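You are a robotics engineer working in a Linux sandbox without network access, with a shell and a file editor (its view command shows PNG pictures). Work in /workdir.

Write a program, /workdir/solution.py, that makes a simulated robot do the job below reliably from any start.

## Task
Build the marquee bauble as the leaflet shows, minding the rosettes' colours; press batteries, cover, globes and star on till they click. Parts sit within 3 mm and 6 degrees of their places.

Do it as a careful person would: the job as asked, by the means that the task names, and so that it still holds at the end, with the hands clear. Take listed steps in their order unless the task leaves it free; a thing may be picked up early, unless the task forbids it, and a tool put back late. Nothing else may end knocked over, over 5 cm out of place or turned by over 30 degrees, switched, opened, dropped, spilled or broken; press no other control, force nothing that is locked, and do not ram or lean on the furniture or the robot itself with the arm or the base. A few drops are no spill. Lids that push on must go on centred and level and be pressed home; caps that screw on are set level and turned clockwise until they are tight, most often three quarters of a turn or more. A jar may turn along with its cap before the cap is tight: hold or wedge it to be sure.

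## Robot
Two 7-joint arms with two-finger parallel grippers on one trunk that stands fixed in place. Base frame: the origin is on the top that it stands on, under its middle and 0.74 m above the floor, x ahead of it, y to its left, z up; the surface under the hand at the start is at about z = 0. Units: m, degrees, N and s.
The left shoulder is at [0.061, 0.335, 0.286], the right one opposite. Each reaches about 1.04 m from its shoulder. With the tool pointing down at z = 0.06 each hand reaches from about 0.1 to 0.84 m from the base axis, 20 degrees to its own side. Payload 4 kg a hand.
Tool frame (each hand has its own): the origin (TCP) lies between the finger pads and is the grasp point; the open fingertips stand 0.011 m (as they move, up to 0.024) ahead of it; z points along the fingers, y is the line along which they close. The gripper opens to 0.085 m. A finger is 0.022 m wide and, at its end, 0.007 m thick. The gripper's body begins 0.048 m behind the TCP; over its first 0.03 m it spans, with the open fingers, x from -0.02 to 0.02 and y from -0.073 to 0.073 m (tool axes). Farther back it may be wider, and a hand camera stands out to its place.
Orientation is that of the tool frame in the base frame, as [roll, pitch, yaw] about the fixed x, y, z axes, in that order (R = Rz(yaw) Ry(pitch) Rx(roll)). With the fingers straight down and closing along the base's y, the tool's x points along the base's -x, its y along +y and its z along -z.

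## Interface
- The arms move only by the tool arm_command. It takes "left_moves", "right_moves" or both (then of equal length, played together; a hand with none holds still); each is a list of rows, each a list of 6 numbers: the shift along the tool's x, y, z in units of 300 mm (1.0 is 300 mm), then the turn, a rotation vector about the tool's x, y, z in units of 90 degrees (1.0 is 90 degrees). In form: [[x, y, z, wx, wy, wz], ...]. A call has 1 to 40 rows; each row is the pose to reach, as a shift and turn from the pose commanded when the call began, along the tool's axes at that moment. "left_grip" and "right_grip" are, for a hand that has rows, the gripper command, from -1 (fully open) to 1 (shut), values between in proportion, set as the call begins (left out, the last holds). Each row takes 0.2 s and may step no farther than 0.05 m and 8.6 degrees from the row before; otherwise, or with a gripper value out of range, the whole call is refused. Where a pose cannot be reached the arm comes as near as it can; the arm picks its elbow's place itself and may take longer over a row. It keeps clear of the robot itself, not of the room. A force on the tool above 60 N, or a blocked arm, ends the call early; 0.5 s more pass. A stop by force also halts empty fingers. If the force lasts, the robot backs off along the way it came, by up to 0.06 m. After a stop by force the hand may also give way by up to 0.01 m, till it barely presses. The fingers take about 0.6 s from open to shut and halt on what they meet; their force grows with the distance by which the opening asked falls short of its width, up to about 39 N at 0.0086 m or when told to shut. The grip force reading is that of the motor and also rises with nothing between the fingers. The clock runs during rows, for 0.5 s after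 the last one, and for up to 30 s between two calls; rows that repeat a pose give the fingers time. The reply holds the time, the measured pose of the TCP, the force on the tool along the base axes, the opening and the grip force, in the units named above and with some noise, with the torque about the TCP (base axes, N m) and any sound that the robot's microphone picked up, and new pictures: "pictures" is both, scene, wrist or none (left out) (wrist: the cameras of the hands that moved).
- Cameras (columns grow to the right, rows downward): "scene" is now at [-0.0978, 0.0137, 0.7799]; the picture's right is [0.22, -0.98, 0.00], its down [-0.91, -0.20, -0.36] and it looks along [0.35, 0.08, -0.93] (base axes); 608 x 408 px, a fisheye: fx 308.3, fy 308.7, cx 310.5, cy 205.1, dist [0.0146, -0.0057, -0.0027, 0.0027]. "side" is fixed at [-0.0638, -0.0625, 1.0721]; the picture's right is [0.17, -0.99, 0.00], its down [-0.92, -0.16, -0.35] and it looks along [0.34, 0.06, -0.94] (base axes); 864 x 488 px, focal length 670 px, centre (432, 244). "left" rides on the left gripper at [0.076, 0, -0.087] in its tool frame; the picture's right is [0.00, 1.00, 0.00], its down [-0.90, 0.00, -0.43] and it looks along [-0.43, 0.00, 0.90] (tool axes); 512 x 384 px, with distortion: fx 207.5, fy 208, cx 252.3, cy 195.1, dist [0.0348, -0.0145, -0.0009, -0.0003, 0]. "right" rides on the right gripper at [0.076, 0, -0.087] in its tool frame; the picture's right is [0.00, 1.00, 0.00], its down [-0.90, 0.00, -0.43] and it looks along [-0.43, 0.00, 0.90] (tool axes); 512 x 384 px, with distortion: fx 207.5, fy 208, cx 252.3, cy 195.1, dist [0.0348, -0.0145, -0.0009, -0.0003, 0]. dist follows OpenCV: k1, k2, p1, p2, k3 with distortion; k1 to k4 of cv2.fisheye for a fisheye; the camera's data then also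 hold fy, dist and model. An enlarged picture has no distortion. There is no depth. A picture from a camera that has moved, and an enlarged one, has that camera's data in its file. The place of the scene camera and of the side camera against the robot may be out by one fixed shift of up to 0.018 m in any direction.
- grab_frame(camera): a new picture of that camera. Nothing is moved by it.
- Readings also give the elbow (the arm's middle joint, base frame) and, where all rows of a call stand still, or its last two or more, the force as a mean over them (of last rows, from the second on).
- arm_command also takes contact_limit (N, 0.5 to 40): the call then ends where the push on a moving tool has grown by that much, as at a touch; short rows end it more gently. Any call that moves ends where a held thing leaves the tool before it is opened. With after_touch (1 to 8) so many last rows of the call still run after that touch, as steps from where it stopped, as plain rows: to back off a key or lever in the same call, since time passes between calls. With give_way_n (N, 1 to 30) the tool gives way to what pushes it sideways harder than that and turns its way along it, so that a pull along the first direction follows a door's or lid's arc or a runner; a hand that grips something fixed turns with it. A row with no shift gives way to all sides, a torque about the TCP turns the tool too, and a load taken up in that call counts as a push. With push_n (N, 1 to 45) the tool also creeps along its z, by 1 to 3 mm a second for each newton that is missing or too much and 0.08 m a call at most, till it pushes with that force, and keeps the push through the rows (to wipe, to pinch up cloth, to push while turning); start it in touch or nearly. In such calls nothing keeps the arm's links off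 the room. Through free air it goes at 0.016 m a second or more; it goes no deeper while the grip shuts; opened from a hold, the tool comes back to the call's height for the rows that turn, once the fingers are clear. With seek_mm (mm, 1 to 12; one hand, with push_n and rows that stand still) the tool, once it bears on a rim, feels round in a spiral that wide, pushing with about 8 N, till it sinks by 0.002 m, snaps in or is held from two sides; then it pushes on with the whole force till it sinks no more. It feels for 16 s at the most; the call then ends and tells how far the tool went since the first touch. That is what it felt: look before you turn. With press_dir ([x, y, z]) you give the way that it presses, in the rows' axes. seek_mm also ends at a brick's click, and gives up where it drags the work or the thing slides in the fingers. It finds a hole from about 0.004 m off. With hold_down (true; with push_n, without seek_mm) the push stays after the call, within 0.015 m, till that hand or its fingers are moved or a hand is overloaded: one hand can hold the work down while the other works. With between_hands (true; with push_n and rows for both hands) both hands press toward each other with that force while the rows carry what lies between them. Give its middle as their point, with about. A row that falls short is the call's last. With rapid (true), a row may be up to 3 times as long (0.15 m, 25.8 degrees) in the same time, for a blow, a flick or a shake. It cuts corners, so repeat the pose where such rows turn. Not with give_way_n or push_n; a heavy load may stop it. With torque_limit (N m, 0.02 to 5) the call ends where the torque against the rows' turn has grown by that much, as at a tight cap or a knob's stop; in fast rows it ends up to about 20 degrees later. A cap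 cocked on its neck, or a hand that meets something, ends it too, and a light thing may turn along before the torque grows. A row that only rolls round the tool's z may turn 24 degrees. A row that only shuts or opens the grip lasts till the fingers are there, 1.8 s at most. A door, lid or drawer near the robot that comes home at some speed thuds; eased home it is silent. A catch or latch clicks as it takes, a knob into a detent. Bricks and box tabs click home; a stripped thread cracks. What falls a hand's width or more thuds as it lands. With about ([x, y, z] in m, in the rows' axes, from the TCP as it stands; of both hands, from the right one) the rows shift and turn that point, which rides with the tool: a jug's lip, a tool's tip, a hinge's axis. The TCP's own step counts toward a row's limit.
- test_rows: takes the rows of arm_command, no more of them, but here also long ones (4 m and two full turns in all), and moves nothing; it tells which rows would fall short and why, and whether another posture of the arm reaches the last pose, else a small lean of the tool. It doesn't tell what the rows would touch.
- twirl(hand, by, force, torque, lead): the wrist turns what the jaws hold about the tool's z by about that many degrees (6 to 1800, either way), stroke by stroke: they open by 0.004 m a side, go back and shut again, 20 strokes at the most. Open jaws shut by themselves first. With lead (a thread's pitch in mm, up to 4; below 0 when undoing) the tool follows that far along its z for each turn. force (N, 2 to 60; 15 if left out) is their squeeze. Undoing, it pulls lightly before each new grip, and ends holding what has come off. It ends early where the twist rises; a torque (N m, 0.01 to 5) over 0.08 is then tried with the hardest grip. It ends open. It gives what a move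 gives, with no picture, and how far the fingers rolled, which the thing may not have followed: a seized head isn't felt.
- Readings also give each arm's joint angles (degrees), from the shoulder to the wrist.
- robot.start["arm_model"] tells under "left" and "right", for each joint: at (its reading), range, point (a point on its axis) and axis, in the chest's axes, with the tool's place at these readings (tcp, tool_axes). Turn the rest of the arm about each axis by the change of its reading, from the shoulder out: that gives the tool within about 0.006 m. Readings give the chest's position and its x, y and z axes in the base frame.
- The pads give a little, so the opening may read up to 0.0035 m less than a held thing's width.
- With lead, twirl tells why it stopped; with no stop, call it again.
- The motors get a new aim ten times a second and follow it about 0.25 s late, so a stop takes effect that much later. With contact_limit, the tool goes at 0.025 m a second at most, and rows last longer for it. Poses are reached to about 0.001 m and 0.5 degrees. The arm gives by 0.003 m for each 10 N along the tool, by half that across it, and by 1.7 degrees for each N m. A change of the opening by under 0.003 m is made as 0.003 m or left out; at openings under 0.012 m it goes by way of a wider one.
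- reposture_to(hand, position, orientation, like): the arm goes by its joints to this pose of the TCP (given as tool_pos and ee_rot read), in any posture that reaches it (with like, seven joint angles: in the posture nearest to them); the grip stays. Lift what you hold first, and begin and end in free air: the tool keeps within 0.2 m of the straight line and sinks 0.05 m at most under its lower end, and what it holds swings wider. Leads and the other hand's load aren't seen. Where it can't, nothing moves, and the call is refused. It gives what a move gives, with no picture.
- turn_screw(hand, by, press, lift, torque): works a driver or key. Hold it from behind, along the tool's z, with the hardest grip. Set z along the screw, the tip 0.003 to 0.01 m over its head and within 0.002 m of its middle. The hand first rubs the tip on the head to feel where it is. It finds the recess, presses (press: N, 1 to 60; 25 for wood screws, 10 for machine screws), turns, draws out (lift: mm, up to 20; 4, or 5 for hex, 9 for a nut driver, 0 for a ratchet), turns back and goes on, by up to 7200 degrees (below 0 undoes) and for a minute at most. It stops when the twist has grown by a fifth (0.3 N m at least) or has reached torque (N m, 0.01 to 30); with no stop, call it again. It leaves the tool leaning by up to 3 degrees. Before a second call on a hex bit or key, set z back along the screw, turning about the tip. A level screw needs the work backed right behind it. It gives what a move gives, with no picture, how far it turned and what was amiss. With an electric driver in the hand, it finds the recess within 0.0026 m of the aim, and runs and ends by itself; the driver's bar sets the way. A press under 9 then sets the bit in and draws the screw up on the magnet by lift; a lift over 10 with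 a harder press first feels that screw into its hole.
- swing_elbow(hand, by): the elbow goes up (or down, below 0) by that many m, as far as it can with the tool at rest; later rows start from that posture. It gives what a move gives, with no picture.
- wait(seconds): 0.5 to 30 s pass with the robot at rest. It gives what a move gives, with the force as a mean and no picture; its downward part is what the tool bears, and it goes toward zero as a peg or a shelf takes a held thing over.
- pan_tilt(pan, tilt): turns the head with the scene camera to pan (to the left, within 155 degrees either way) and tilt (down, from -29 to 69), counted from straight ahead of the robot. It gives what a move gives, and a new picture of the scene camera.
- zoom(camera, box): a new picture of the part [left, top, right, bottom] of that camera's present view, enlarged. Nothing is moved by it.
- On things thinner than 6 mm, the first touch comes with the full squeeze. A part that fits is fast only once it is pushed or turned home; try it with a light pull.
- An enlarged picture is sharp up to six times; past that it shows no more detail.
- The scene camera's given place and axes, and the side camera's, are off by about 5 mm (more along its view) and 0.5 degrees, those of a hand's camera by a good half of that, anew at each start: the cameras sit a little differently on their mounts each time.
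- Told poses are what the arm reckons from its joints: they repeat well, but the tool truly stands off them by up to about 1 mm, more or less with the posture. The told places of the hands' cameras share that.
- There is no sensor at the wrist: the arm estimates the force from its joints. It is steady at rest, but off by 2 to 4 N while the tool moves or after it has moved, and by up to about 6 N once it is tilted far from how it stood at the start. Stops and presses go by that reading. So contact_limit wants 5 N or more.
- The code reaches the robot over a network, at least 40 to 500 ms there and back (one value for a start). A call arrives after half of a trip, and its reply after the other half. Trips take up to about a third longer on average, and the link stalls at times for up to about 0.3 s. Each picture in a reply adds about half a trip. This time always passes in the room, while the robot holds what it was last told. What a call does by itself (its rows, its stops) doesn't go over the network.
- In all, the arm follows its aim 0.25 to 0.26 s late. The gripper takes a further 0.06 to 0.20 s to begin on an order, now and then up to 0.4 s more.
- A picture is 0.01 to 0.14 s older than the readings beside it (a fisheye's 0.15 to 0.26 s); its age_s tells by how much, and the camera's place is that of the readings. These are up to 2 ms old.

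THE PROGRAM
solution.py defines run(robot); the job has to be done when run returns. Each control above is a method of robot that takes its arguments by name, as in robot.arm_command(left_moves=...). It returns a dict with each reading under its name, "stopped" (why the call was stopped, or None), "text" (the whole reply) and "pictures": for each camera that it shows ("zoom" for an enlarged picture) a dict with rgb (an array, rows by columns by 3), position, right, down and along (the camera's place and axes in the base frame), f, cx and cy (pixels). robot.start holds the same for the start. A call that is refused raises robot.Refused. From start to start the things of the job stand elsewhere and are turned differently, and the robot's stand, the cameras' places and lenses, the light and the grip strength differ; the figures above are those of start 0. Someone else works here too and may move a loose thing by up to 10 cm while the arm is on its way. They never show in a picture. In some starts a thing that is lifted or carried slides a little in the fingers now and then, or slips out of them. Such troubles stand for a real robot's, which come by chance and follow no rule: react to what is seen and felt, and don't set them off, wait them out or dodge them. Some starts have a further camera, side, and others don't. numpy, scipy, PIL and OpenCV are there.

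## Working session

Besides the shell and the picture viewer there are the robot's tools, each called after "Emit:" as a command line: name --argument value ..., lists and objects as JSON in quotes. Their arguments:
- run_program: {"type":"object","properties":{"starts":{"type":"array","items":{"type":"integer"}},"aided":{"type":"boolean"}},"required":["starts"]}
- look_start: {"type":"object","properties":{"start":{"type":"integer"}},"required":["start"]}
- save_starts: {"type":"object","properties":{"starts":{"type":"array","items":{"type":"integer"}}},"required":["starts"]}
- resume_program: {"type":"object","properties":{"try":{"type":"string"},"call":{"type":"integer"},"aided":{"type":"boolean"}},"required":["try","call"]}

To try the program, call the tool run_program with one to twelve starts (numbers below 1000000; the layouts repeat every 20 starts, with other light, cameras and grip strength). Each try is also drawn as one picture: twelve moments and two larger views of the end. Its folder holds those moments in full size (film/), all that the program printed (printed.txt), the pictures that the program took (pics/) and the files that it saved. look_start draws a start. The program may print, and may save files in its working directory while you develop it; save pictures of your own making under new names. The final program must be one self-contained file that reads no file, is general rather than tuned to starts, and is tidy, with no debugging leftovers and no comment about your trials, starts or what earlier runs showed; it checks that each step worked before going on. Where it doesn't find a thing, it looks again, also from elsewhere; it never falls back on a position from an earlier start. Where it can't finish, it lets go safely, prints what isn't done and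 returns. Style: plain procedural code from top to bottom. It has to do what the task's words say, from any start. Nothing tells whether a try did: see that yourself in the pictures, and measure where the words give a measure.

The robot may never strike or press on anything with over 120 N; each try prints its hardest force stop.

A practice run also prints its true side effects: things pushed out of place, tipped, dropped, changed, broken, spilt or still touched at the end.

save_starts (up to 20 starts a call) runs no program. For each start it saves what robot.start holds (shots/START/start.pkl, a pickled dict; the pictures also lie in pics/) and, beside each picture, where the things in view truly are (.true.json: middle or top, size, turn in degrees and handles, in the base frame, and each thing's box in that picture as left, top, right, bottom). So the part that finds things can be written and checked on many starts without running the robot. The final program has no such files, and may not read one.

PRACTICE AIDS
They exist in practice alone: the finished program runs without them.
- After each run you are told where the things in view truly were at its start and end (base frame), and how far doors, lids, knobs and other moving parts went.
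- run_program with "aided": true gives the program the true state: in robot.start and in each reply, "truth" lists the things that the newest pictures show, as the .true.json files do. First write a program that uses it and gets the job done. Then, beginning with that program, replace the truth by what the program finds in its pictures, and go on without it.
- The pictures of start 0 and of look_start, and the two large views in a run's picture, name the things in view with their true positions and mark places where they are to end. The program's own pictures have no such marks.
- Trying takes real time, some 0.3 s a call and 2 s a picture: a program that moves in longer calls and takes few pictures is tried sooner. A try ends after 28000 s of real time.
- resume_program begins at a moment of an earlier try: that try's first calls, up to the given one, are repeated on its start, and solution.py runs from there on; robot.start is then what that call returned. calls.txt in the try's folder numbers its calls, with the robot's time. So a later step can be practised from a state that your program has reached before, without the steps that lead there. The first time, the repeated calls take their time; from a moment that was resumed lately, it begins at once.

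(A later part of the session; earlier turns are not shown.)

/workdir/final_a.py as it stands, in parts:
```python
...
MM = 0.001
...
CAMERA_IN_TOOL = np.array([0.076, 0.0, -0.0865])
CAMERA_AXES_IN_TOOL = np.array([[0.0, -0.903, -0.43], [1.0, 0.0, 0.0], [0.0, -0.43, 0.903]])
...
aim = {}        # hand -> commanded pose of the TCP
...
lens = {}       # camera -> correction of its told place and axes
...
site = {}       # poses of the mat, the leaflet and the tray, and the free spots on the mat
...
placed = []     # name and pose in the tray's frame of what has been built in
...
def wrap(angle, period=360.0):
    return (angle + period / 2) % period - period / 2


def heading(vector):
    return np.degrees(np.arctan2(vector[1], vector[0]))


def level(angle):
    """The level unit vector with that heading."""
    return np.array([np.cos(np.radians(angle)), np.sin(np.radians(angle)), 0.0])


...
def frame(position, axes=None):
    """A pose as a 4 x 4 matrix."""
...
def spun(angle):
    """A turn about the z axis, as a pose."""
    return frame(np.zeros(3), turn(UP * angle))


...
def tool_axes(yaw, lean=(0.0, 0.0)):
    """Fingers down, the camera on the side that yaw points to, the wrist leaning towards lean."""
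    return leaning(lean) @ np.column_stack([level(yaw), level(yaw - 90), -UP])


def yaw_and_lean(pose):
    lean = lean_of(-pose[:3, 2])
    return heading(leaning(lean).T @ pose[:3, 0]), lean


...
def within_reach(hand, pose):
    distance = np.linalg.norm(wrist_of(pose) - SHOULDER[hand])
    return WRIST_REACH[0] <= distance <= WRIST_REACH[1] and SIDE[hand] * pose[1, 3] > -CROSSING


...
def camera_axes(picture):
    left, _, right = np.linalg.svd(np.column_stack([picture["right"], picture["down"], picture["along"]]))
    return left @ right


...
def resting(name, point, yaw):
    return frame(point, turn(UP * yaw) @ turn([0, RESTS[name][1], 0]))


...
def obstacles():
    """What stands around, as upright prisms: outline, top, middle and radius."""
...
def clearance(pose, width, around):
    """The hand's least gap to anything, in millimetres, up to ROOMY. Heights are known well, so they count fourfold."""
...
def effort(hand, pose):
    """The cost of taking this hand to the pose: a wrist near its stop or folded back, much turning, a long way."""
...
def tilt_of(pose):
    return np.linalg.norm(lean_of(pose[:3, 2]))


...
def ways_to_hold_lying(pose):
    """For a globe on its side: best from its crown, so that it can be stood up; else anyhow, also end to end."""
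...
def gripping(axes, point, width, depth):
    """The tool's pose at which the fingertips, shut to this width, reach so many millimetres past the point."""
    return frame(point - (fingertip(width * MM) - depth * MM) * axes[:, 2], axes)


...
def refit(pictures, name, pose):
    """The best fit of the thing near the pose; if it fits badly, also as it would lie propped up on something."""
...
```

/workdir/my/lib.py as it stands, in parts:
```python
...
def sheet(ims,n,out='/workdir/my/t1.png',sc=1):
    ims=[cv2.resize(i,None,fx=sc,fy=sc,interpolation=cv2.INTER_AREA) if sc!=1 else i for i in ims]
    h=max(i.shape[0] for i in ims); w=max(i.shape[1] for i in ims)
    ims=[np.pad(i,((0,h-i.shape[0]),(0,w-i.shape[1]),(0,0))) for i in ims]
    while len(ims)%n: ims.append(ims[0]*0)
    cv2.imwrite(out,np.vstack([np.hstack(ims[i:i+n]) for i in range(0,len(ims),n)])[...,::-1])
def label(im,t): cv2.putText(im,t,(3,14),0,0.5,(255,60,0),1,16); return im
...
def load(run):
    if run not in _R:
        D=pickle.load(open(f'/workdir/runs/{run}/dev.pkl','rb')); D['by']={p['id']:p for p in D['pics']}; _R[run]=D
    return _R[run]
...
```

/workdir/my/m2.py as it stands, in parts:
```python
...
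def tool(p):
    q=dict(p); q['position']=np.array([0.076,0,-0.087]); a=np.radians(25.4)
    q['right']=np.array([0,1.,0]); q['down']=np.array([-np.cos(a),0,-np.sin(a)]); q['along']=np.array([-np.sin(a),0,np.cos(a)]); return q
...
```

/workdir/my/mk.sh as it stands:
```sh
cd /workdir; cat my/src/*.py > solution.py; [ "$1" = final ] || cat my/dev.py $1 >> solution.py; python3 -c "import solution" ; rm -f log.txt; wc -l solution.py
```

Emit:
run_program --starts '[122,125,128,130,132,134,137,139,140,141,143,153]'

```text
start 122: the program ran to its end; ended at 1117 s after 862 calls; force stops 0; side effects: none; picture: runs/026_start122/film.png
truly, at the start (base frame, m): plaid insert middle [0.407, 0.211, 0.023], turned -90.0 degrees; paper rosette middle [0.477, -0.29, 0.016], turned -90.0 degrees; paper rosette middle [0.402, -0.365, 0.016], turned -90.0 degrees; paper rosette middle [0.477, -0.44, 0.016], turned -90.0 degrees; paper rosette middle [0.402, -0.44, 0.016], turned -90.0 degrees; paper rosette middle [0.477, -0.365, 0.016], turned -90.0 degrees; paper rosette middle [0.402, -0.29, 0.016], turned -90.0 degrees; light globe middle [0.252, -0.275, 0.019], turned -174.0 degrees; light globe middle [0.275, -0.399, 0.019], turned 3.0 degrees; light globe middle [0.415, -0.509, 0.019], turned 22.0 degrees; light globe middle [0.24, -0.327, 0.019], turned 68.0 degrees; light globe middle [0.31, -0.532, 0.012], turned -97.0 degrees; light globe middle [0.249, -0.471, 0.019], turned 142.0 degrees; glitter star middle [0.147, 0.132, 0.007], turned 96.0 degrees; battery middle [0.273, 0.22, 0.013], turned -90.0 degrees; battery middle [0.273, 0.13, 0.013], turned -90.0 degrees
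truly, at the end (base frame, m): plaid insert middle [0.351, -0.117, 0.029], turned -90.0 degrees; paper rosette middle [0.35, -0.177, 0.024], turned -87.0 degrees; paper rosette middle [0.403, -0.147, 0.024], turned -56.0 degrees; paper rosette middle [0.299, -0.147, 0.024], turned -31.0 degrees; paper rosette middle [0.351, -0.058, 0.024], turned -32.0 degrees; paper rosette middle [0.299, -0.087, 0.024], turned -46.0 degrees; paper rosette middle [0.403, -0.088, 0.024], turned -64.0 degrees; light globe middle [0.299, -0.148, 0.043], turned -84.0 degrees; light globe middle [0.403, -0.088, 0.043], turned -83.0 degrees; light globe middle [0.351, -0.058, 0.043], turned 32.0 degrees; light globe middle [0.351, -0.178, 0.043], turned -85.0 degrees; light globe middle [0.299, -0.088, 0.043], turned 10.0 degrees; light globe middle [0.403, -0.148, 0.043], turned 49.0 degrees; glitter star middle [0.352, -0.114, 0.038], turned -18.0 degrees; battery middle [0.465, -0.118, 0.023], turned -91.0 degrees; battery middle [0.491, -0.118, 0.023], turned -91.0 degrees
The bauble is built.

start 125: the program ran to its end; ended at 1018 s after 894 calls; force stops 0; side effects: none; picture: runs/026_start125/film.png
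truly, at the start (base frame, m): plaid insert middle [0.442, 0.269, 0.018], turned 60.0 degrees; paper rosette middle [0.477, -0.29, 0.016], turned -90.0 degrees; paper rosette middle [0.402, -0.365, 0.016], turned -90.0 degrees; paper rosette middle [0.477, -0.44, 0.016], turned -90.0 degrees; paper rosette middle [0.402, -0.44, 0.016], turned -90.0 degrees; paper rosette middle [0.477, -0.365, 0.016], turned -90.0 degrees; paper rosette middle [0.402, -0.29, 0.016], turned -90.0 degrees; light globe middle [0.542, -0.418, 0.012], turned 18.0 degrees; light globe middle [0.565, -0.506, 0.012], turned -50.0 degrees; light globe middle [0.249, -0.251, 0.018], turned -161.0 degrees; light globe middle [0.311, -0.354, 0.019], turned -1.0 degrees; light globe middle [0.22, -0.39, 0.012], turned 158.0 degrees; light globe middle [0.314, -0.255, 0.018], turned -49.0 degrees; glitter star middle [0.196, -0.036, 0.007], turned 136.0 degrees; battery middle [0.273, 0.22, 0.013], turned -90.0 degrees; battery middle [0.273, 0.13, 0.013], turned -90.0 degrees
truly, at the end (base frame, m): plaid insert middle [0.356, -0.113, 0.029], turned 91.0 degrees; paper rosette middle [0.353, -0.054, 0.024], turned -44.0 degrees; paper rosette middle [0.408, -0.141, 0.024], turned -57.0 degrees; paper rosette middle [0.305, -0.144, 0.024], turned -44.0 degrees; paper rosette middle [0.356, -0.173, 0.024], turned -42.0 degrees; paper rosette middle [0.302, -0.085, 0.024], turned -43.0 degrees; paper rosette middle [0.407, -0.081, 0.024], turned -61.0 degrees; light globe middle [0.472, -0.23, 0.019], turned 1.0 degrees; light globe middle [0.302, -0.084, 0.043], turned -6.0 degrees; light globe middle [0.356, -0.173, 0.043], turned -39.0 degrees; light globe middle [0.406, -0.082, 0.043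], turned -79.0 degrees; light globe middle [0.304, -0.144, 0.043], turned -67.0 degrees; light globe middle [0.408, -0.142, 0.043], turned -49.0 degrees; glitter star middle [0.196, -0.036, 0.007], turned 136.0 degrees; battery middle [0.495, -0.109, 0.023], turned -89.0 degrees; battery middle [0.469, -0.11, 0.023], turned -89.0 degrees
Not done: globe, star

start 128: the program ran to its end; ended at 1041 s after 767 calls; force stops 0; side effects: none; picture: runs/026_start128/film.png
truly, at the start (base frame, m): plaid insert middle [0.446, 0.354, 0.019], turned 67.0 degrees; paper rosette middle [0.477, -0.19, 0.016], turned -90.0 degrees; paper rosette middle [0.402, -0.265, 0.016], turned -90.0 degrees; paper rosette middle [0.477, -0.34, 0.016], turned -90.0 degrees; paper rosette middle [0.402, -0.34, 0.016], turned -90.0 degrees; paper rosette middle [0.477, -0.265, 0.016], turned -90.0 degrees; paper rosette middle [0.402, -0.19, 0.016], turned -90.0 degrees; light globe middle [0.315, -0.16, 0.018], turned 115.0 degrees; light globe middle [0.388, -0.411, 0.018], turned -98.0 degrees; light globe middle [0.353, -0.268, 0.018], turned -59.0 degrees; light globe middle [0.259, -0.16, 0.018], turned 123.0 degrees; light globe middle [0.541, -0.398, 0.012], turned -16.0 degrees; light globe middle [0.246, -0.369, 0.018], turned -141.0 degrees; glitter star middle [0.183, 0.099, 0.007], turned -112.0 degrees; battery middle [0.273, 0.32, 0.013], turned -90.0 degrees; battery middle [0.273, 0.23, 0.013], turned -90.0 degrees
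truly, at the end (base frame, m): plaid insert middle [0.355, -0.016, 0.029], turned 90.0 degrees; paper rosette middle [0.354, -0.075, 0.024], turned -63.0 degrees; paper rosette middle [0.303, 0.015, 0.024], turned -57.0 degrees; paper rosette middle [0.303, -0.045, 0.024], turned -42.0 degrees; paper rosette middle [0.355, 0.045, 0.024], turned -45.0 degrees; paper rosette middle [0.406, -0.046, 0.024], turned -60.0 degrees; paper rosette middle [0.407, 0.015, 0.024], turned -75.0 degrees; light globe middle [0.354, -0.075, 0.043], turned -113.0 degrees; light globe middle [0.302, 0.015, 0.043], turned -37.0 degrees; light globe middle [0.406, 0.015, 0.043], turned 22.0 degrees; light globe middle [0.406, -0.045, 0.043], turned -141.0 degrees; light globe middle [0.354, 0.045, 0.043], turned 24.0 degrees; light globe middle [0.302, -0.045, 0.043], turned -24.0 degrees; glitter star middle [0.356, -0.013, 0.038], turned -19.0 degrees; battery middle [0.469, -0.015, 0.023], turned -90.0 degrees; battery middle [0.494, -0.015, 0.023], turned -90.0 degrees
The bauble is built.

start 130: the program ran to its end; ended at 944 s after 843 calls; force stops 0; side effects: none; picture: runs/026_start130/film.png
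truly, at the start (base frame, m): plaid insert middle [0.477, 0.34, 0.021], turned 66.0 degrees; paper rosette middle [0.477, -0.19, 0.016], turned -90.0 degrees; paper rosette middle [0.402, -0.265, 0.016], turned -90.0 degrees; paper rosette middle [0.477, -0.34, 0.016], turned -90.0 degrees; paper rosette middle [0.402, -0.34, 0.016], turned -90.0 degrees; paper rosette middle [0.477, -0.265, 0.016], turned -90.0 degrees; paper rosette middle [0.402, -0.19, 0.016], turned -90.0 degrees; light globe middle [0.297, -0.371, 0.019], turned -77.0 degrees; light globe middle [0.224, -0.4, 0.014], turned -172.0 degrees; light globe middle [0.216, -0.22, 0.013], turned 172.0 degrees; light globe middle [0.418, -0.43, 0.013], turned -79.0 degrees; light globe middle [0.203, -0.083, 0.012], turned -122.0 degrees; light globe middle [0.316, -0.298, 0.019], turned -145.0 degrees; glitter star middle [0.12, -0.006, 0.007], turned -35.0 degrees; battery middle [0.273, 0.32, 0.013], turned -90.0 degrees; battery middle [0.273, 0.23, 0.013], turned -90.0 degrees
truly, at the end (base frame, m): plaid insert middle [0.354, -0.018, 0.029], turned 89.0 degrees; paper rosette middle [0.352, -0.077, 0.024], turned -72.0 degrees; paper rosette middle [0.404, -0.049, 0.024], turned -58.0 degrees; paper rosette middle [0.302, -0.047, 0.024], turned -46.0 degrees; paper rosette middle [0.355, 0.041, 0.024], turned -42.0 degrees; paper rosette middle [0.302, 0.012, 0.024], turned -47.0 degrees; paper rosette middle [0.407, 0.011, 0.024], turned -73.0 degrees; light globe middle [0.406, 0.011, 0.043], turned -68.0 degrees; light globe middle [0.352, -0.078, 0.043], turned -83.0 degrees; light globe middle [0.301, -0.047, 0.043], turned 36.0 degrees; light globe middle [0.355, 0.042, 0.043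], turned 135.0 degrees; light globe middle [0.302, 0.013, 0.043], turned 50.0 degrees; light globe middle [0.405, -0.049, 0.043], turned -23.0 degrees; glitter star middle [0.355, -0.016, 0.038], turned -19.0 degrees; battery middle [0.468, -0.02, 0.023], turned -91.0 degrees; battery middle [0.493, -0.021, 0.023], turned -92.0 degrees
The bauble is built.

start 132: the program ran to its end; ended at 1094 s after 764 calls; force stops 0; side effects: none; picture: runs/026_start132/film.png
truly, at the start (base frame, m): plaid insert middle [0.456, 0.325, 0.022], turned 89.0 degrees; paper rosette middle [0.477, -0.19, 0.016], turned -90.0 degrees; paper rosette middle [0.402, -0.265, 0.016], turned -90.0 degrees; paper rosette middle [0.477, -0.34, 0.016], turned -90.0 degrees; paper rosette middle [0.402, -0.34, 0.016], turned -90.0 degrees; paper rosette middle [0.477, -0.265, 0.016], turned -90.0 degrees; paper rosette middle [0.402, -0.19, 0.016], turned -90.0 degrees; light globe middle [0.349, -0.142, 0.019], turned -175.0 degrees; light globe middle [0.291, -0.157, 0.019], turned 120.0 degrees; light globe middle [0.374, -0.396, 0.019], turned -108.0 degrees; light globe middle [0.239, -0.227, 0.019], turned -105.0 degrees; light globe middle [0.549, -0.329, 0.012], turned -81.0 degrees; light globe middle [0.224, -0.361, 0.014], turned 149.0 degrees; glitter star middle [0.14, 0.032, 0.007], turned -130.0 degrees; battery middle [0.273, 0.32, 0.013], turned -90.0 degrees; battery middle [0.273, 0.23, 0.013], turned -90.0 degrees
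truly, at the end (base frame, m): plaid insert middle [0.353, -0.018, 0.029], turned 91.0 degrees; paper rosette middle [0.352, -0.078, 0.024], turned -72.0 degrees; paper rosette middle [0.404, -0.048, 0.024], turned -61.0 degrees; paper rosette middle [0.3, -0.05, 0.024], turned -42.0 degrees; paper rosette middle [0.351, 0.041, 0.024], turned -31.0 degrees; paper rosette middle [0.3, 0.01, 0.024], turned -46.0 degrees; paper rosette middle [0.403, 0.012, 0.024], turned -71.0 degrees; light globe middle [0.353, -0.078, 0.043], turned -37.0 degrees; light globe middle [0.3, -0.049, 0.043], turned -66.0 degrees; light globe middle [0.299, 0.011, 0.043], turned -24.0 degrees; light globe middle [0.403, 0.013, 0.043], turned -36.0 degrees; light globe middle [0.351, 0.042, 0.043], turned -37.0 degrees; light globe middle [0.404, -0.047, 0.043], turned 130.0 degrees; glitter star middle [0.353, -0.016, 0.038], turned -17.0 degrees; battery middle [0.466, -0.016, 0.023], turned -90.0 degrees; battery middle [0.491, -0.015, 0.023], turned -90.0 degrees
The bauble is built.

start 134: the program ran to its end; ended at 992 s after 833 calls; force stops 0; side effects: none; picture: runs/026_start134/film.png
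truly, at the start (base frame, m): plaid insert middle [0.445, 0.328, 0.022], turned -87.0 degrees; paper rosette middle [0.477, -0.19, 0.016], turned -90.0 degrees; paper rosette middle [0.402, -0.265, 0.016], turned -90.0 degrees; paper rosette middle [0.477, -0.34, 0.016], turned -90.0 degrees; paper rosette middle [0.402, -0.34, 0.016], turned -90.0 degrees; paper rosette middle [0.477, -0.265, 0.016], turned -90.0 degrees; paper rosette middle [0.402, -0.19, 0.016], turned -90.0 degrees; light globe middle [0.325, -0.267, 0.018], turned -144.0 degrees; light globe middle [0.257, -0.134, 0.018], turned 61.0 degrees; light globe middle [0.246, -0.399, 0.019], turned 156.0 degrees; light globe middle [0.223, -0.292, 0.012], turned 170.0 degrees; light globe middle [0.303, -0.409, 0.018], turned -74.0 degrees; light globe middle [0.223, -0.211, 0.012], turned 156.0 degrees; glitter star middle [0.158, 0.034, 0.007], turned -117.0 degrees; battery middle [0.273, 0.32, 0.013], turned -90.0 degrees; battery middle [0.273, 0.23, 0.013], turned -90.0 degrees
truly, at the end (base frame, m): plaid insert middle [0.352, -0.013, 0.029], turned -90.0 degrees; paper rosette middle [0.352, -0.071, 0.024], turned -74.0 degrees; paper rosette middle [0.404, -0.042, 0.024], turned -56.0 degrees; paper rosette middle [0.3, -0.042, 0.024], turned -43.0 degrees; paper rosette middle [0.352, 0.048, 0.024], turned -41.0 degrees; paper rosette middle [0.301, 0.019, 0.024], turned -48.0 degrees; paper rosette middle [0.404, 0.018, 0.024], turned -61.0 degrees; light globe middle [0.404, -0.041, 0.043], turned -22.0 degrees; light globe middle [0.404, 0.019, 0.043], turned 67.0 degrees; light globe middle [0.352, -0.071, 0.043], turned -66.0 degrees; light globe middle [0.3, -0.041, 0.043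], turned -22.0 degrees; light globe middle [0.352, 0.049, 0.043], turned -68.0 degrees; light globe middle [0.3, 0.019, 0.043], turned 21.0 degrees; glitter star middle [0.353, -0.01, 0.038], turned -18.0 degrees; battery middle [0.466, -0.012, 0.023], turned -91.0 degrees; battery middle [0.492, -0.012, 0.023], turned -91.0 degrees
The bauble is built.

start 137: the program ran to its end; ended at 1139 s after 770 calls; force stops 0; side effects: none; picture: runs/026_start137/film.png
truly, at the start (base frame, m): plaid insert middle [0.464, 0.336, 0.021], turned 177.0 degrees; paper rosette middle [0.477, -0.19, 0.016], turned -90.0 degrees; paper rosette middle [0.402, -0.265, 0.016], turned -90.0 degrees; paper rosette middle [0.477, -0.34, 0.016], turned -90.0 degrees; paper rosette middle [0.402, -0.34, 0.016], turned -90.0 degrees; paper rosette middle [0.477, -0.265, 0.016], turned -90.0 degrees; paper rosette middle [0.402, -0.19, 0.016], turned -90.0 degrees; light globe middle [0.219, -0.259, 0.012], turned 161.0 degrees; light globe middle [0.268, -0.401, 0.018], turned -34.0 degrees; light globe middle [0.542, -0.333, 0.013], turned -31.0 degrees; light globe middle [0.333, -0.391, 0.018], turned 6.0 degrees; light globe middle [0.428, -0.399, 0.018], turned -43.0 degrees; light globe middle [0.346, -0.234, 0.019], turned -15.0 degrees; glitter star middle [0.09, 0.088, 0.007], turned 165.0 degrees; battery middle [0.273, 0.32, 0.013], turned -90.0 degrees; battery middle [0.273, 0.23, 0.013], turned -90.0 degrees
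truly, at the end (base frame, m): plaid insert middle [0.353, -0.014, 0.029], turned 90.0 degrees; paper rosette middle [0.351, -0.074, 0.024], turned -75.0 degrees; paper rosette middle [0.403, -0.044, 0.024], turned -63.0 degrees; paper rosette middle [0.299, -0.044, 0.024], turned -43.0 degrees; paper rosette middle [0.352, 0.044, 0.024], turned -43.0 degrees; paper rosette middle [0.299, 0.016, 0.024], turned -43.0 degrees; paper rosette middle [0.403, 0.016, 0.024], turned -74.0 degrees; light globe middle [0.3, -0.045, 0.043], turned -54.0 degrees; light globe middle [0.352, -0.075, 0.043], turned -26.0 degrees; light globe middle [0.352, 0.045, 0.043], turned -14.0 degrees; light globe middle [0.404, -0.045, 0.043], turned -38.0 degrees; light globe middle [0.3, 0.015, 0.043], turned 140.0 degrees; light globe middle [0.404, 0.015, 0.043], turned -23.0 degrees; glitter star middle [0.355, -0.014, 0.038], turned -89.0 degrees; battery middle [0.466, -0.015, 0.024], turned -91.0 degrees; battery middle [0.492, -0.015, 0.023], turned -91.0 degrees
The bauble is built.

start 139: the program ran to its end; ended at 895 s after 731 calls; force stops 0; side effects: none; picture: runs/026_start139/film.png
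truly, at the start (base frame, m): plaid insert middle [0.444, 0.371, 0.018], turned -84.0 degrees; paper rosette middle [0.477, -0.19, 0.016], turned -90.0 degrees; paper rosette middle [0.402, -0.265, 0.016], turned -90.0 degrees; paper rosette middle [0.477, -0.34, 0.016], turned -90.0 degrees; paper rosette middle [0.402, -0.34, 0.016], turned -90.0 degrees; paper rosette middle [0.477, -0.265, 0.016], turned -90.0 degrees; paper rosette middle [0.402, -0.19, 0.016], turned -90.0 degrees; light globe middle [0.302, -0.15, 0.019], turned -166.0 degrees; light globe middle [0.298, -0.284, 0.019], turned 176.0 degrees; light globe middle [0.52, -0.394, 0.019], turned -141.0 degrees; light globe middle [0.251, -0.255, 0.019], turned -25.0 degrees; light globe middle [0.438, -0.405, 0.019], turned 109.0 degrees; light globe middle [0.281, -0.457, 0.012], turned -84.0 degrees; glitter star middle [0.252, 0.131, 0.013], turned -113.0 degrees; battery middle [0.273, 0.32, 0.013], turned -90.0 degrees; battery middle [0.273, 0.23, 0.013], turned -90.0 degrees
truly, at the end (base frame, m): plaid insert middle [0.352, -0.017, 0.029], turned -90.0 degrees; paper rosette middle [0.351, -0.077, 0.024], turned -73.0 degrees; paper rosette middle [0.403, -0.047, 0.024], turned -56.0 degrees; paper rosette middle [0.3, -0.047, 0.024], turned -46.0 degrees; paper rosette middle [0.352, 0.044, 0.024], turned -31.0 degrees; paper rosette middle [0.301, 0.014, 0.024], turned -46.0 degrees; paper rosette middle [0.404, 0.014, 0.024], turned -61.0 degrees; light globe middle [0.351, -0.076, 0.043], turned -67.0 degrees; light globe middle [0.403, -0.047, 0.043], turned -24.0 degrees; light globe middle [0.352, 0.044, 0.043], turned -52.0 degrees; light globe middle [0.403, 0.013, 0.043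], turned 20.0 degrees; light globe middle [0.3, 0.014, 0.043], turned -7.0 degrees; light globe middle [0.299, -0.046, 0.043], turned 111.0 degrees; glitter star middle [0.353, -0.015, 0.038], turned -18.0 degrees; battery middle [0.466, -0.017, 0.023], turned -91.0 degrees; battery middle [0.491, -0.017, 0.023], turned -90.0 degrees
The bauble is built.

start 140: the program ran to its end; ended at 1076 s after 738 calls; force stops 0; side effects: none; picture: runs/026_start140/film.png
truly, at the start (base frame, m): plaid insert middle [0.44, 0.363, 0.019], turned -140.0 degrees; paper rosette middle [0.477, -0.19, 0.016], turned -90.0 degrees; paper rosette middle [0.402, -0.265, 0.016], turned -90.0 degrees; paper rosette middle [0.477, -0.34, 0.016], turned -90.0 degrees; paper rosette middle [0.402, -0.34, 0.016], turned -90.0 degrees; paper rosette middle [0.477, -0.265, 0.016], turned -90.0 degrees; paper rosette middle [0.402, -0.19, 0.016], turned -90.0 degrees; light globe middle [0.368, -0.142, 0.019], turned 1.0 degrees; light globe middle [0.435, -0.438, 0.013], turned -112.0 degrees; light globe middle [0.252, -0.144, 0.019], turned -176.0 degrees; light globe middle [0.311, -0.408, 0.019], turned 171.0 degrees; light globe middle [0.302, -0.343, 0.019], turned -144.0 degrees; light globe middle [0.316, -0.195, 0.019], turned -78.0 degrees; glitter star middle [0.136, 0.206, 0.007], turned -148.0 degrees; battery middle [0.273, 0.32, 0.013], turned -90.0 degrees; battery middle [0.273, 0.23, 0.013], turned -90.0 degrees
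truly, at the end (base frame, m): plaid insert middle [0.351, -0.017, 0.029], turned -89.0 degrees; paper rosette middle [0.352, -0.077, 0.024], turned -72.0 degrees; paper rosette middle [0.403, -0.047, 0.024], turned -57.0 degrees; paper rosette middle [0.299, -0.048, 0.024], turned -47.0 degrees; paper rosette middle [0.351, 0.043, 0.024], turned -43.0 degrees; paper rosette middle [0.299, 0.012, 0.024], turned -45.0 degrees; paper rosette middle [0.403, 0.014, 0.024], turned -73.0 degrees; light globe middle [0.404, -0.046, 0.043], turned -82.0 degrees; light globe middle [0.351, 0.043, 0.043], turned 40.0 degrees; light globe middle [0.3, 0.013, 0.043], turned 143.0 degrees; light globe middle [0.3, -0.047, 0.043], turned 30.0 degrees; light globe middle [0.352, -0.077, 0.043], turned -37.0 degrees; light globe middle [0.403, 0.014, 0.043], turned -82.0 degrees; glitter star middle [0.349, -0.018, 0.038], turned 127.0 degrees; battery middle [0.466, -0.015, 0.023], turned -89.0 degrees; battery middle [0.492, -0.015, 0.023], turned -90.0 degrees
The bauble is built.

start 141: the program ran to its end; ended at 850 s after 759 calls; force stops 0; side effects: none; picture: runs/026_start141/film.png
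truly, at the start (base frame, m): plaid insert middle [0.473, 0.342, 0.021], turned 92.0 degrees; paper rosette middle [0.477, -0.19, 0.016], turned -90.0 degrees; paper rosette middle [0.402, -0.265, 0.016], turned -90.0 degrees; paper rosette middle [0.477, -0.34, 0.016], turned -90.0 degrees; paper rosette middle [0.402, -0.34, 0.016], turned -90.0 degrees; paper rosette middle [0.477, -0.265, 0.016], turned -90.0 degrees; paper rosette middle [0.402, -0.19, 0.016], turned -90.0 degrees; light globe middle [0.347, -0.279, 0.018], turned -65.0 degrees; light globe middle [0.447, -0.448, 0.013], turned -94.0 degrees; light globe middle [0.31, -0.408, 0.018], turned -166.0 degrees; light globe middle [0.282, -0.187, 0.018], turned -10.0 degrees; light globe middle [0.344, -0.355, 0.018], turned -39.0 degrees; light globe middle [0.25, -0.228, 0.018], turned 99.0 degrees; glitter star middle [0.125, 0.093, 0.007], turned -122.0 degrees; battery middle [0.273, 0.32, 0.013], turned -90.0 degrees; battery middle [0.273, 0.23, 0.013], turned -90.0 degrees
truly, at the end (base frame, m): plaid insert middle [0.352, -0.017, 0.029], turned 90.0 degrees; paper rosette middle [0.353, -0.076, 0.024], turned -74.0 degrees; paper rosette middle [0.405, -0.046, 0.024], turned -72.0 degrees; paper rosette middle [0.301, -0.046, 0.024], turned -33.0 degrees; paper rosette middle [0.353, 0.044, 0.024], turned -42.0 degrees; paper rosette middle [0.301, 0.013, 0.024], turned -40.0 degrees; paper rosette middle [0.404, 0.014, 0.024], turned -72.0 degrees; light globe middle [0.405, 0.014, 0.043], turned 21.0 degrees; light globe middle [0.353, 0.044, 0.043], turned -167.0 degrees; light globe middle [0.352, -0.076, 0.043], turned -67.0 degrees; light globe middle [0.301, -0.045, 0.043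], turned -23.0 degrees; light globe middle [0.404, -0.046, 0.043], turned -22.0 degrees; light globe middle [0.301, 0.015, 0.043], turned -69.0 degrees; glitter star middle [0.353, -0.015, 0.038], turned -19.0 degrees; battery middle [0.467, -0.016, 0.023], turned -90.0 degrees; battery middle [0.492, -0.016, 0.024], turned -90.0 degrees
The bauble is built.

start 143: the program ran to its end; ended at 851 s after 774 calls; force stops 0; side effects: none; picture: runs/026_start143/film.png
truly, at the start (base frame, m): plaid insert middle [0.417, 0.275, 0.024], turned -90.0 degrees; paper rosette middle [0.477, -0.19, 0.016], turned -90.0 degrees; paper rosette middle [0.402, -0.265, 0.016], turned -90.0 degrees; paper rosette middle [0.477, -0.34, 0.016], turned -90.0 degrees; paper rosette middle [0.402, -0.34, 0.016], turned -90.0 degrees; paper rosette middle [0.477, -0.265, 0.016], turned -90.0 degrees; paper rosette middle [0.402, -0.19, 0.016], turned -90.0 degrees; light globe middle [0.29, -0.365, 0.018], turned 161.0 degrees; light globe middle [0.479, -0.439, 0.012], turned -102.0 degrees; light globe middle [0.293, -0.273, 0.018], turned -57.0 degrees; light globe middle [0.345, -0.143, 0.018], turned -169.0 degrees; light globe middle [0.395, -0.405, 0.018], turned -151.0 degrees; light globe middle [0.292, -0.433, 0.012], turned -84.0 degrees; glitter star middle [0.143, 0.018, 0.007], turned 158.0 degrees; battery middle [0.273, 0.32, 0.013], turned -90.0 degrees; battery middle [0.273, 0.23, 0.013], turned -90.0 degrees
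truly, at the end (base frame, m): plaid insert middle [0.351, -0.017, 0.029], turned -91.0 degrees; paper rosette middle [0.35, -0.077, 0.024], turned -84.0 degrees; paper rosette middle [0.402, -0.047, 0.024], turned -58.0 degrees; paper rosette middle [0.298, -0.047, 0.024], turned -41.0 degrees; paper rosette middle [0.35, 0.042, 0.024], turned -37.0 degrees; paper rosette middle [0.298, 0.013, 0.024], turned -47.0 degrees; paper rosette middle [0.402, 0.012, 0.024], turned -61.0 degrees; light globe middle [0.349, -0.077, 0.043], turned -81.0 degrees; light globe middle [0.35, 0.043, 0.043], turned -113.0 degrees; light globe middle [0.401, -0.047, 0.043], turned -37.0 degrees; light globe middle [0.402, 0.013, 0.043], turned -67.0 degrees; light globe middle [0.298, 0.014, 0.043], turned -67.0 degrees; light globe middle [0.298, -0.046, 0.043], turned -22.0 degrees; glitter star middle [0.353, -0.018, 0.038], turned -91.0 degrees; battery middle [0.464, -0.018, 0.023], turned -91.0 degrees; battery middle [0.49, -0.018, 0.023], turned -91.0 degrees
The bauble is built.

start 153: the program ran to its end; ended at 965 s after 763 calls; force stops 0; side effects: none; picture: runs/026_start153/film.png
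truly, at the start (base frame, m): plaid insert middle [0.388, 0.393, 0.017], turned 179.0 degrees; paper rosette middle [0.477, -0.19, 0.016], turned -90.0 degrees; paper rosette middle [0.402, -0.265, 0.016], turned -90.0 degrees; paper rosette middle [0.477, -0.34, 0.016], turned -90.0 degrees; paper rosette middle [0.402, -0.34, 0.016], turned -90.0 degrees; paper rosette middle [0.477, -0.265, 0.016], turned -90.0 degrees; paper rosette middle [0.402, -0.19, 0.016], turned -90.0 degrees; light globe middle [0.322, -0.143, 0.019], turned 126.0 degrees; light globe middle [0.312, -0.327, 0.019], turned -155.0 degrees; light globe middle [0.51, -0.439, 0.012], turned -62.0 degrees; light globe middle [0.29, -0.389, 0.019], turned 130.0 degrees; light globe middle [0.24, -0.375, 0.019], turned 3.0 degrees; light globe middle [0.258, -0.151, 0.019], turned 163.0 degrees; glitter star middle [0.355, 0.131, 0.013], turned 177.0 degrees; battery middle [0.273, 0.32, 0.013], turned -90.0 degrees; battery middle [0.273, 0.23, 0.013], turned -90.0 degrees
truly, at the end (base frame, m): plaid insert middle [0.352, -0.015, 0.029], turned 89.0 degrees; paper rosette middle [0.351, -0.075, 0.024], turned -74.0 degrees; paper rosette middle [0.403, -0.045, 0.024], turned -56.0 degrees; paper rosette middle [0.3, -0.044, 0.024], turned -32.0 degrees; paper rosette middle [0.352, 0.045, 0.024], turned -43.0 degrees; paper rosette middle [0.3, 0.015, 0.024], turned -48.0 degrees; paper rosette middle [0.404, 0.015, 0.024], turned -63.0 degrees; light globe middle [0.403, -0.045, 0.043], turned -21.0 degrees; light globe middle [0.351, -0.075, 0.043], turned -66.0 degrees; light globe middle [0.352, 0.045, 0.043], turned 6.0 degrees; light globe middle [0.299, -0.044, 0.043], turned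 -22.0 degrees; light globe middle [0.3, 0.016, 0.043], turned -51.0 degrees; light globe middle [0.404, 0.015, 0.043], turned -9.0 degrees; glitter star middle [0.353, -0.017, 0.038], turned -162.0 degrees; battery middle [0.491, -0.016, 0.023], turned -91.0 degrees; battery middle [0.466, -0.016, 0.023], turned -90.0 degrees
The bauble is built.
```

View /workdir/runs/026_start125/film.png

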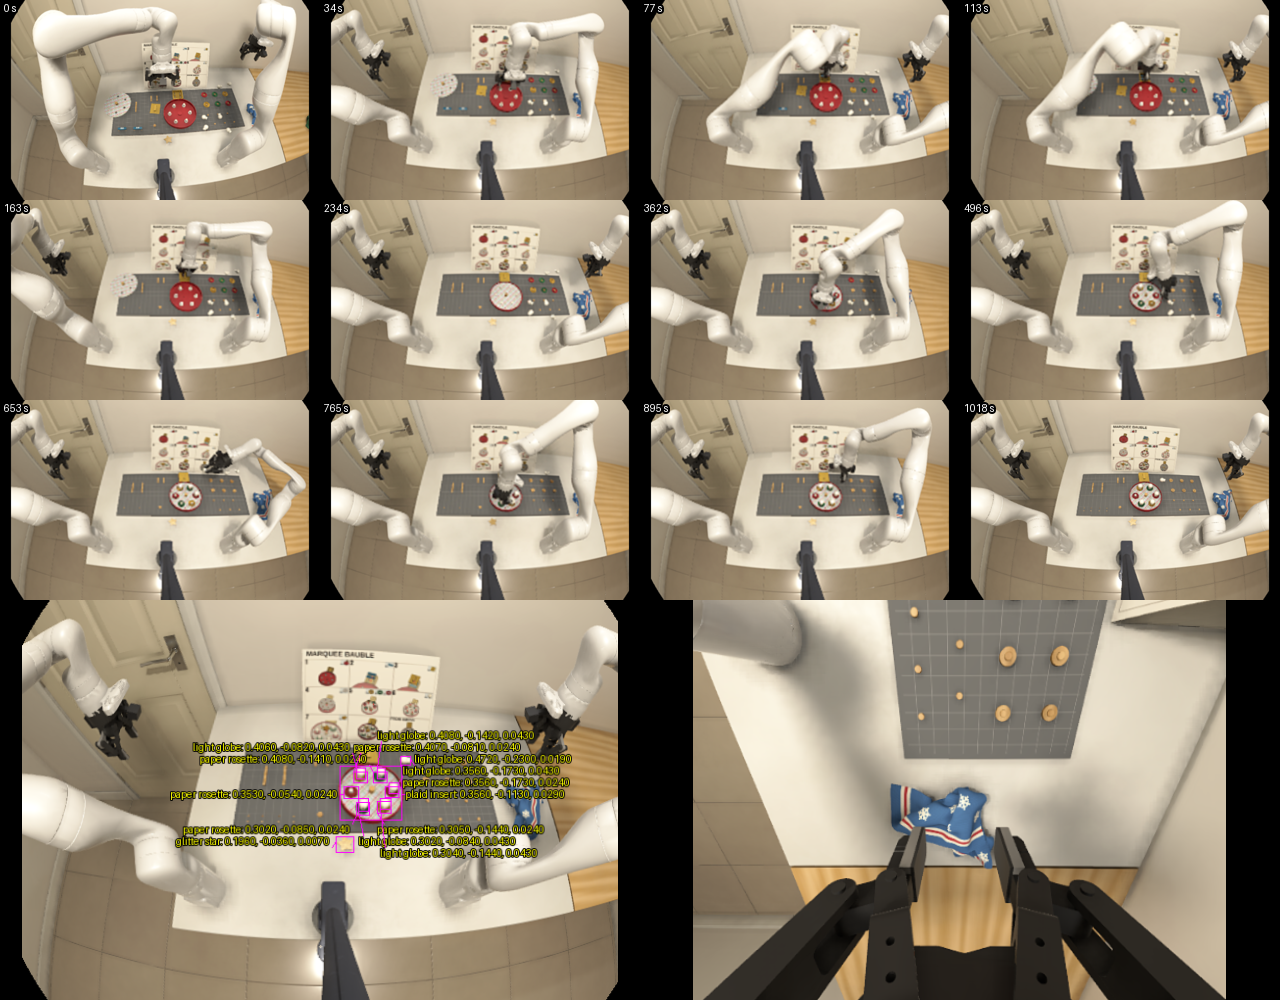

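```bash
cd /workdir/runs/026_start125; awk '$1>690' calls.txt | awk '{printf "%s:%d%s ", $1,$2,substr($4,1,1)} END{print ""}'; ls pics | grep png | awk -F_ '$1>690{printf "%s ",$1}'; cat pics/$(ls pics | grep json | tail -1)
```

```text
691:800a 692:802a 693:803a 694:804a 695:806a 696:806t 697:807a 698:808a 699:810a 700:811a 701:812a 702:814a 703:814t 704:816a 705:816z 706:816t 707:818a 708:819a 709:820a 710:822a 711:823a 712:824a 713:825a 714:825t 715:826a 716:828a 717:830a 718:831a 719:832a 720:832t 721:833a 722:834z 723:834t 724:835a 725:836a 726:837a 727:839a 728:841a 729:842a 730:843a 731:843t 732:844a 733:846a 734:847a 735:849a 736:850a 737:851t 738:852a 739:852z 740:852t 741:854a 742:855a 743:856a 744:857a 745:859a 746:860a 747:861a 748:861t 749:862a 750:864a 751:865a 752:867a 753:868a 754:868t 755:870a 756:870z 757:870t 758:872a 759:873a 760:874a 761:875a 762:876a 763:878a 764:879a 765:879t 766:880a 767:881a 768:883a 769:884a 770:885a 771:886t 772:887a 773:887z 774:888t 775:889a 776:890a 777:891a 778:893a 779:894a 780:896a 781:897a 782:897t 783:898a 784:900a 785:901a 786:902a 787:904a 788:904t 789:905a 790:905z 791:906t 792:907a 793:908a 794:909a 795:911a 796:912a 797:913a 798:915a 799:915t 800:916a 801:917a 802:919a 803:920a 804:921a 805:922t 806:923a 807:923z 808:924t 809:925a 810:926a 811:927a 812:929a 813:930a 814:931a 815:933a 816:933t 817:934a 818:935a 819:937a 820:938a 821:939a 822:940t 823:941a 824:941z 825:942t 826:943a 827:944a 828:945a 829:947a 830:948a 831:950a 832:951a 833:951t 834:952a 835:953a 836:955a 837:956a 838:958a 839:958t 840:959a 841:960z 842:960t 843:961a 844:962a 845:963a 846:965a 847:967a 848:968a 849:969a 850:969t 851:971a 852:972a 853:974a 854:975a 855:976a 856:976t 857:978a 858:978z 859:978t 860:980a 861:981a 862:982a 863:984a 864:985a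 865:986a 866:988a 867:988t 868:989a 869:990a 870:992a 871:993a 872:994a 873:994t 874:996a 875:996z 876:997t 877:998a 878:998z 879:999t 880:1000a 881:1001a 882:1002a 883:1004a 884:1005a 885:1007a 886:1008a 887:1008t 888:1009a 889:1010a 890:1012a 891:1013a 892:1014a 893:1015a 894:1018a 
695 706 709 717 725 726 727 732 735 738 757 774 792 809 826 844 861 878 896 913 931 934 {"position": [0.4857, -0.1454, 0.1902], "right": [0.9887, -0.1503, 0.0014], "down": [-0.135, -0.8844, 0.4468], "along": [-0.0659, -0.4419, -0.8947], "f": 1095.4, "cx": 260.1, "cy": 221.3, "age_s": 0.041}
```

```bash
cd /workdir; sh my/mk.sh; cat my/lg.sh
```

```text
1689 solution.py
# lg.sh run fromcall tocall
awk -v a=$2 -v b=$3 '{n=substr($1,2)+0; if ($1 ~ /^\[/) k=n; if (k>=a && k<=b) print}' /workdir/runs/$1/log.txt | grep -v -E "set_grip|pick_up  -> True|set_in  -> True|build_in  -> True|press  -> True|inspect  -> \(|refit.*,0\.[0-5][0-9]*\) " | sed -E 's/ +/ /g; s/\[ /[/g; s/ \]/]/g; s/ t[0-9]+\]/]/' | cut -c1-${4:-140}
```

Emit:
run_program --starts '[125]'

```text
start 125: the program ran to its end; ended at 899 s after 777 calls; force stops 0; side effects: none; picture: runs/027_start125/film.png
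truly, at the start (base frame, m): plaid insert middle [0.442, 0.269, 0.018], turned 60.0 degrees; paper rosette middle [0.477, -0.29, 0.016], turned -90.0 degrees; paper rosette middle [0.402, -0.365, 0.016], turned -90.0 degrees; paper rosette middle [0.477, -0.44, 0.016], turned -90.0 degrees; paper rosette middle [0.402, -0.44, 0.016], turned -90.0 degrees; paper rosette middle [0.477, -0.365, 0.016], turned -90.0 degrees; paper rosette middle [0.402, -0.29, 0.016], turned -90.0 degrees; light globe middle [0.542, -0.418, 0.012], turned 18.0 degrees; light globe middle [0.565, -0.506, 0.012], turned -50.0 degrees; light globe middle [0.249, -0.251, 0.018], turned -161.0 degrees; light globe middle [0.311, -0.354, 0.019], turned -1.0 degrees; light globe middle [0.22, -0.39, 0.012], turned 158.0 degrees; light globe middle [0.314, -0.255, 0.018], turned -49.0 degrees; glitter star middle [0.196, -0.036, 0.007], turned 136.0 degrees; battery middle [0.273, 0.22, 0.013], turned -90.0 degrees; battery middle [0.273, 0.13, 0.013], turned -90.0 degrees
truly, at the end (base frame, m): plaid insert middle [0.352, -0.11, 0.029], turned 89.0 degrees; paper rosette middle [0.351, -0.17, 0.024], turned -63.0 degrees; paper rosette middle [0.403, -0.141, 0.024], turned -61.0 degrees; paper rosette middle [0.299, -0.139, 0.024], turned -45.0 degrees; paper rosette middle [0.352, -0.051, 0.024], turned -30.0 degrees; paper rosette middle [0.3, -0.08, 0.024], turned -47.0 degrees; paper rosette middle [0.404, -0.081, 0.024], turned -61.0 degrees; light globe middle [0.352, -0.05, 0.043], turned -38.0 degrees; light globe middle [0.3, -0.079, 0.043], turned -8.0 degrees; light globe middle [0.35, -0.17, 0.043], turned -41.0 degrees; light globe middle [0.403, -0.08, 0.043], turned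 -84.0 degrees; light globe middle [0.299, -0.139, 0.043], turned -69.0 degrees; light globe middle [0.403, -0.14, 0.043], turned -38.0 degrees; glitter star middle [0.353, -0.113, 0.038], turned -163.0 degrees; battery middle [0.491, -0.112, 0.024], turned -91.0 degrees; battery middle [0.465, -0.111, 0.023], turned -91.0 degrees
The bauble is built.
t=898 calls=777 pics=130 cpu=87
```

```bash
cd /workdir/my; cat > r125.py <<'E'
from lib import *
import json
d=pickle.load(open('/workdir/runs/027_start125/dev.pkl','rb'))
site.update(d['site']); placed.extend(d['placed'][:-2]); lens.update(d['pics'][-1]['lens'])
print('tray',site['tray'][:3,3]/MM,'leaflet',site['leaflet'][:3,3]/MM,heading(site['leaflet'][:3,0]))
ims=[]
for n in (695,706,709,717,725,726,727,732,735,738,757,774,792,809,826,913,931,934):
    j=json.load(open(f'/workdir/runs/026_start125/pics/{n}_zoom.json')); rgb=cv2.imread(f'/workdir/runs/026_start125/pics/{n}_zoom.png')[...,::-1]
    cam=frame(j['position'],camera_axes(j)); tool=cam@np.linalg.inv(frame(CAMERA_IN_TOOL,CAMERA_AXES_IN_TOOL))
    y,l=yaw_and_lean(tool); print(n,tool[:3,3]/MM,round(y),l)
    ims.append(label(cv2.resize(rgb,(256,192),interpolation=cv2.INTER_AREA),str(n)))
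sheet(ims[:15],5)
print([(s/MM,round(r)) for s,r in site['spots']])
E
python3 r125.py
```

```text
tray [ 354.54 -110.24   -0.  ] leaflet [ 351.91 -113.38   -0.  ] -0.19502700115870822
695 [482.84 -26.83 111.43] -75 [0.05 0.08]
706 [280.24 -44.55 124.13] -60 [ 0.21 -0.24]
709 [302.24 -83.4   85.42] -60 [ 0.15 -0.27]
717 [286.2  -58.39 124.92] -60 [-0.33 -0.2 ]
725 [-61.02  -0.01 675.68] 0 [-53.53   0.01]
726 [-61.02  -0.01 675.68] 0 [-53.53   0.01]
727 [-61.02  -0.01 675.68] 0 [-53.53   0.01]
732 [ 557.26 -414.67  142.03] 118 [-4.32 21.45]
735 [ 538.34 -366.96   91.27] 107 [-2.53 29.84]
738 [ 551.11 -408.4   100.6 ] 104 [5.27 2.42]
757 [ 473.48 -223.26  106.94] 81 [0.03 0.85]
774 [ 473.88 -222.5   106.43] 81 [0.09 1.2 ]
792 [ 473.74 -223.3   105.64] 81 [0.07 0.84]
809 [ 472.97 -222.    106.55] 81 [-0.05  1.09]
826 [ 473.38 -222.21  106.95] 81 [0.2  1.06]
913 [ 472.83 -222.94  105.62] 81 [-0.01  0.84]
931 [ 480.59 -181.63   95.86] 81 [ 4.44 28.91]
934 [ 474.16 -222.13  105.15] 81 [0.08 1.07]
[(array([271.29,  -2.1 ,   6.  ]), 36), (array([271.3,  -0.1,   6. ]), 36), (array([271.57,  79.9 ,   6.  ]), 35), (array([271.58,  81.9 ,   6.  ]), 35), (array([ 272.56, -216.11,    6.  ]), 36), (array([375.53,  67.54,   6.  ]), 78), (array([ 472.53, -224.79,    6.  ]), 53), (array([483.2 , -28.82,   6.  ]), 43), (array([485.64, 101.17,   6.  ]), 42), (array([485.65, 103.17,   6.  ]), 42)]
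```

View /workdir/my/t1.png

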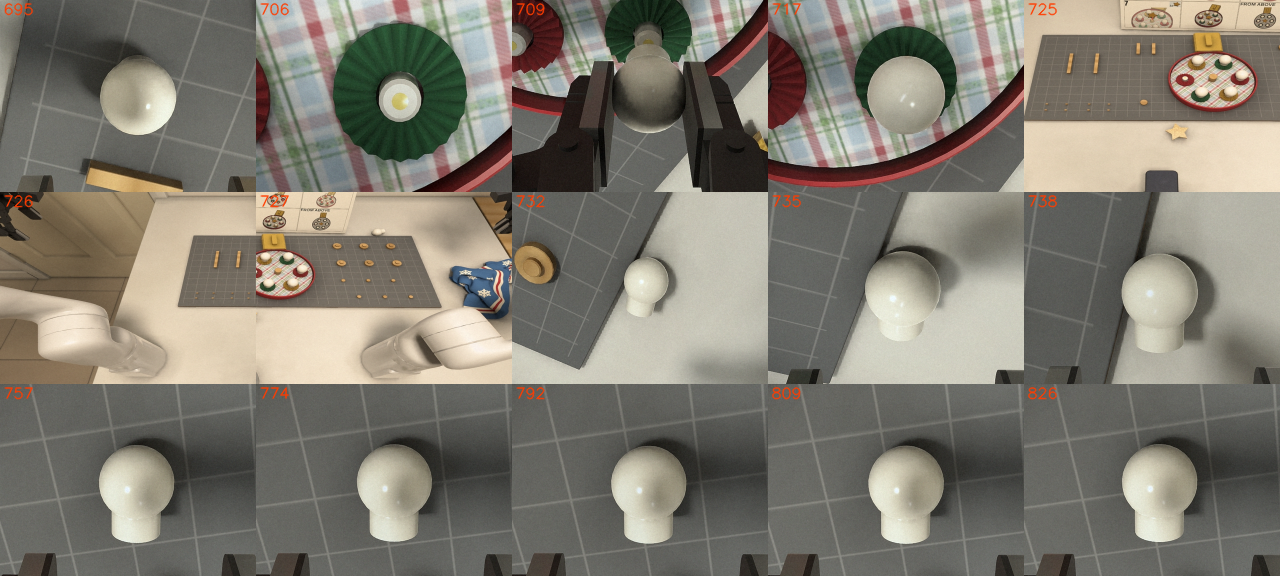

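```bash
cd /workdir/my; cat > r125b.py <<'E'
from lib import *
import json
d=pickle.load(open('/workdir/runs/027_start125/dev.pkl','rb'))
site.update(d['site']); placed.extend(d['placed'][:-2]); lens.update(d['pics'][-1]['lens'])
site['tray']=frame([0.3555,-0.113,0])@spun(1.5)
def pic(n):
    j=json.load(open(f'/workdir/runs/026_start125/pics/{n}_zoom.json')); rgb=cv2.imread(f'/workdir/runs/026_start125/pics/{n}_zoom.png')[...,::-1].copy()
    cam=frame(j['position'],camera_axes(j)); tool=cam@np.linalg.inv(frame(CAMERA_IN_TOOL,CAMERA_AXES_IN_TOOL))
    return dict({k:np.array(v) if isinstance(v,list) else v for k,v in j.items()},rgb=rgb,camera='right',tool=tool,blinds=[])
aim['left']=frame([0.33,0.5,0.3],tool_axes(-90))
for n in (757,913,931):
    p=pic(n); aim['right']=p['tool']
    pose,q=refit([p],'globe',resting('globe',np.array([0.472,-0.225,0.0195]),81))
    print(n,pose[:3,3]/MM,tilt_of(pose),heading(pose[:3,2]),q)
    around=obstacles()
    for cost,axes,point,width in ways_to_hold_lying(pose):
        t=gripping(axes,point,width,6.5); y,l=yaw_and_lean(t)
        if n==757 and abs(wrap(y-81))<5 and abs(l@level(171)[:2])<2 and l[1]>-3: print('  ',round(cost,1),round(y),l,within_reach('right',t),round(effort('right',t),1),round(clearance(t,0.041,around),1))
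E
python3 r125b.py
```

```text
757 [ 473.09 -227.12   19.14] 89.68550308356333 80.19527531654822 1.0
   2.4 80 [ 7.66 44.34] True 3.9 -27.0
   1.1 80 [ 6.98 40.4 ] True 3.8 -22.2
   0.2 80 [ 6.3  36.46] True 3.7 -12.8
   1.6 80 [ 5.62 32.52] True 3.6 -6.5
   2.9 80 [ 4.94 28.58] True 3.5 7.2
   48.3 80 [ 4.26 24.63] True 3.4 15.0
   47.0 80 [ 3.58 20.69] True 3.3 15.0
   45.7 80 [ 2.89 16.75] True 3.2 15.0
   44.3 80 [ 2.21 12.81] True 3.0 15.0
   43.0 80 [1.53 8.87] True 2.3 15.0
   41.7 80 [0.85 4.93] True 1.5 15.0
   40.3 80 [0.17 0.99] True 0.7 15.0
   41.0 80 [-0.51 -2.96] True 1.5 15.0
913 [ 472.89 -226.23   19.33] 89.8864268679322 81.07306725922842 1.0
931 [ 473.1  -225.97   18.5 ] 93.77937414537662 81.09233722528853 0.9875
```

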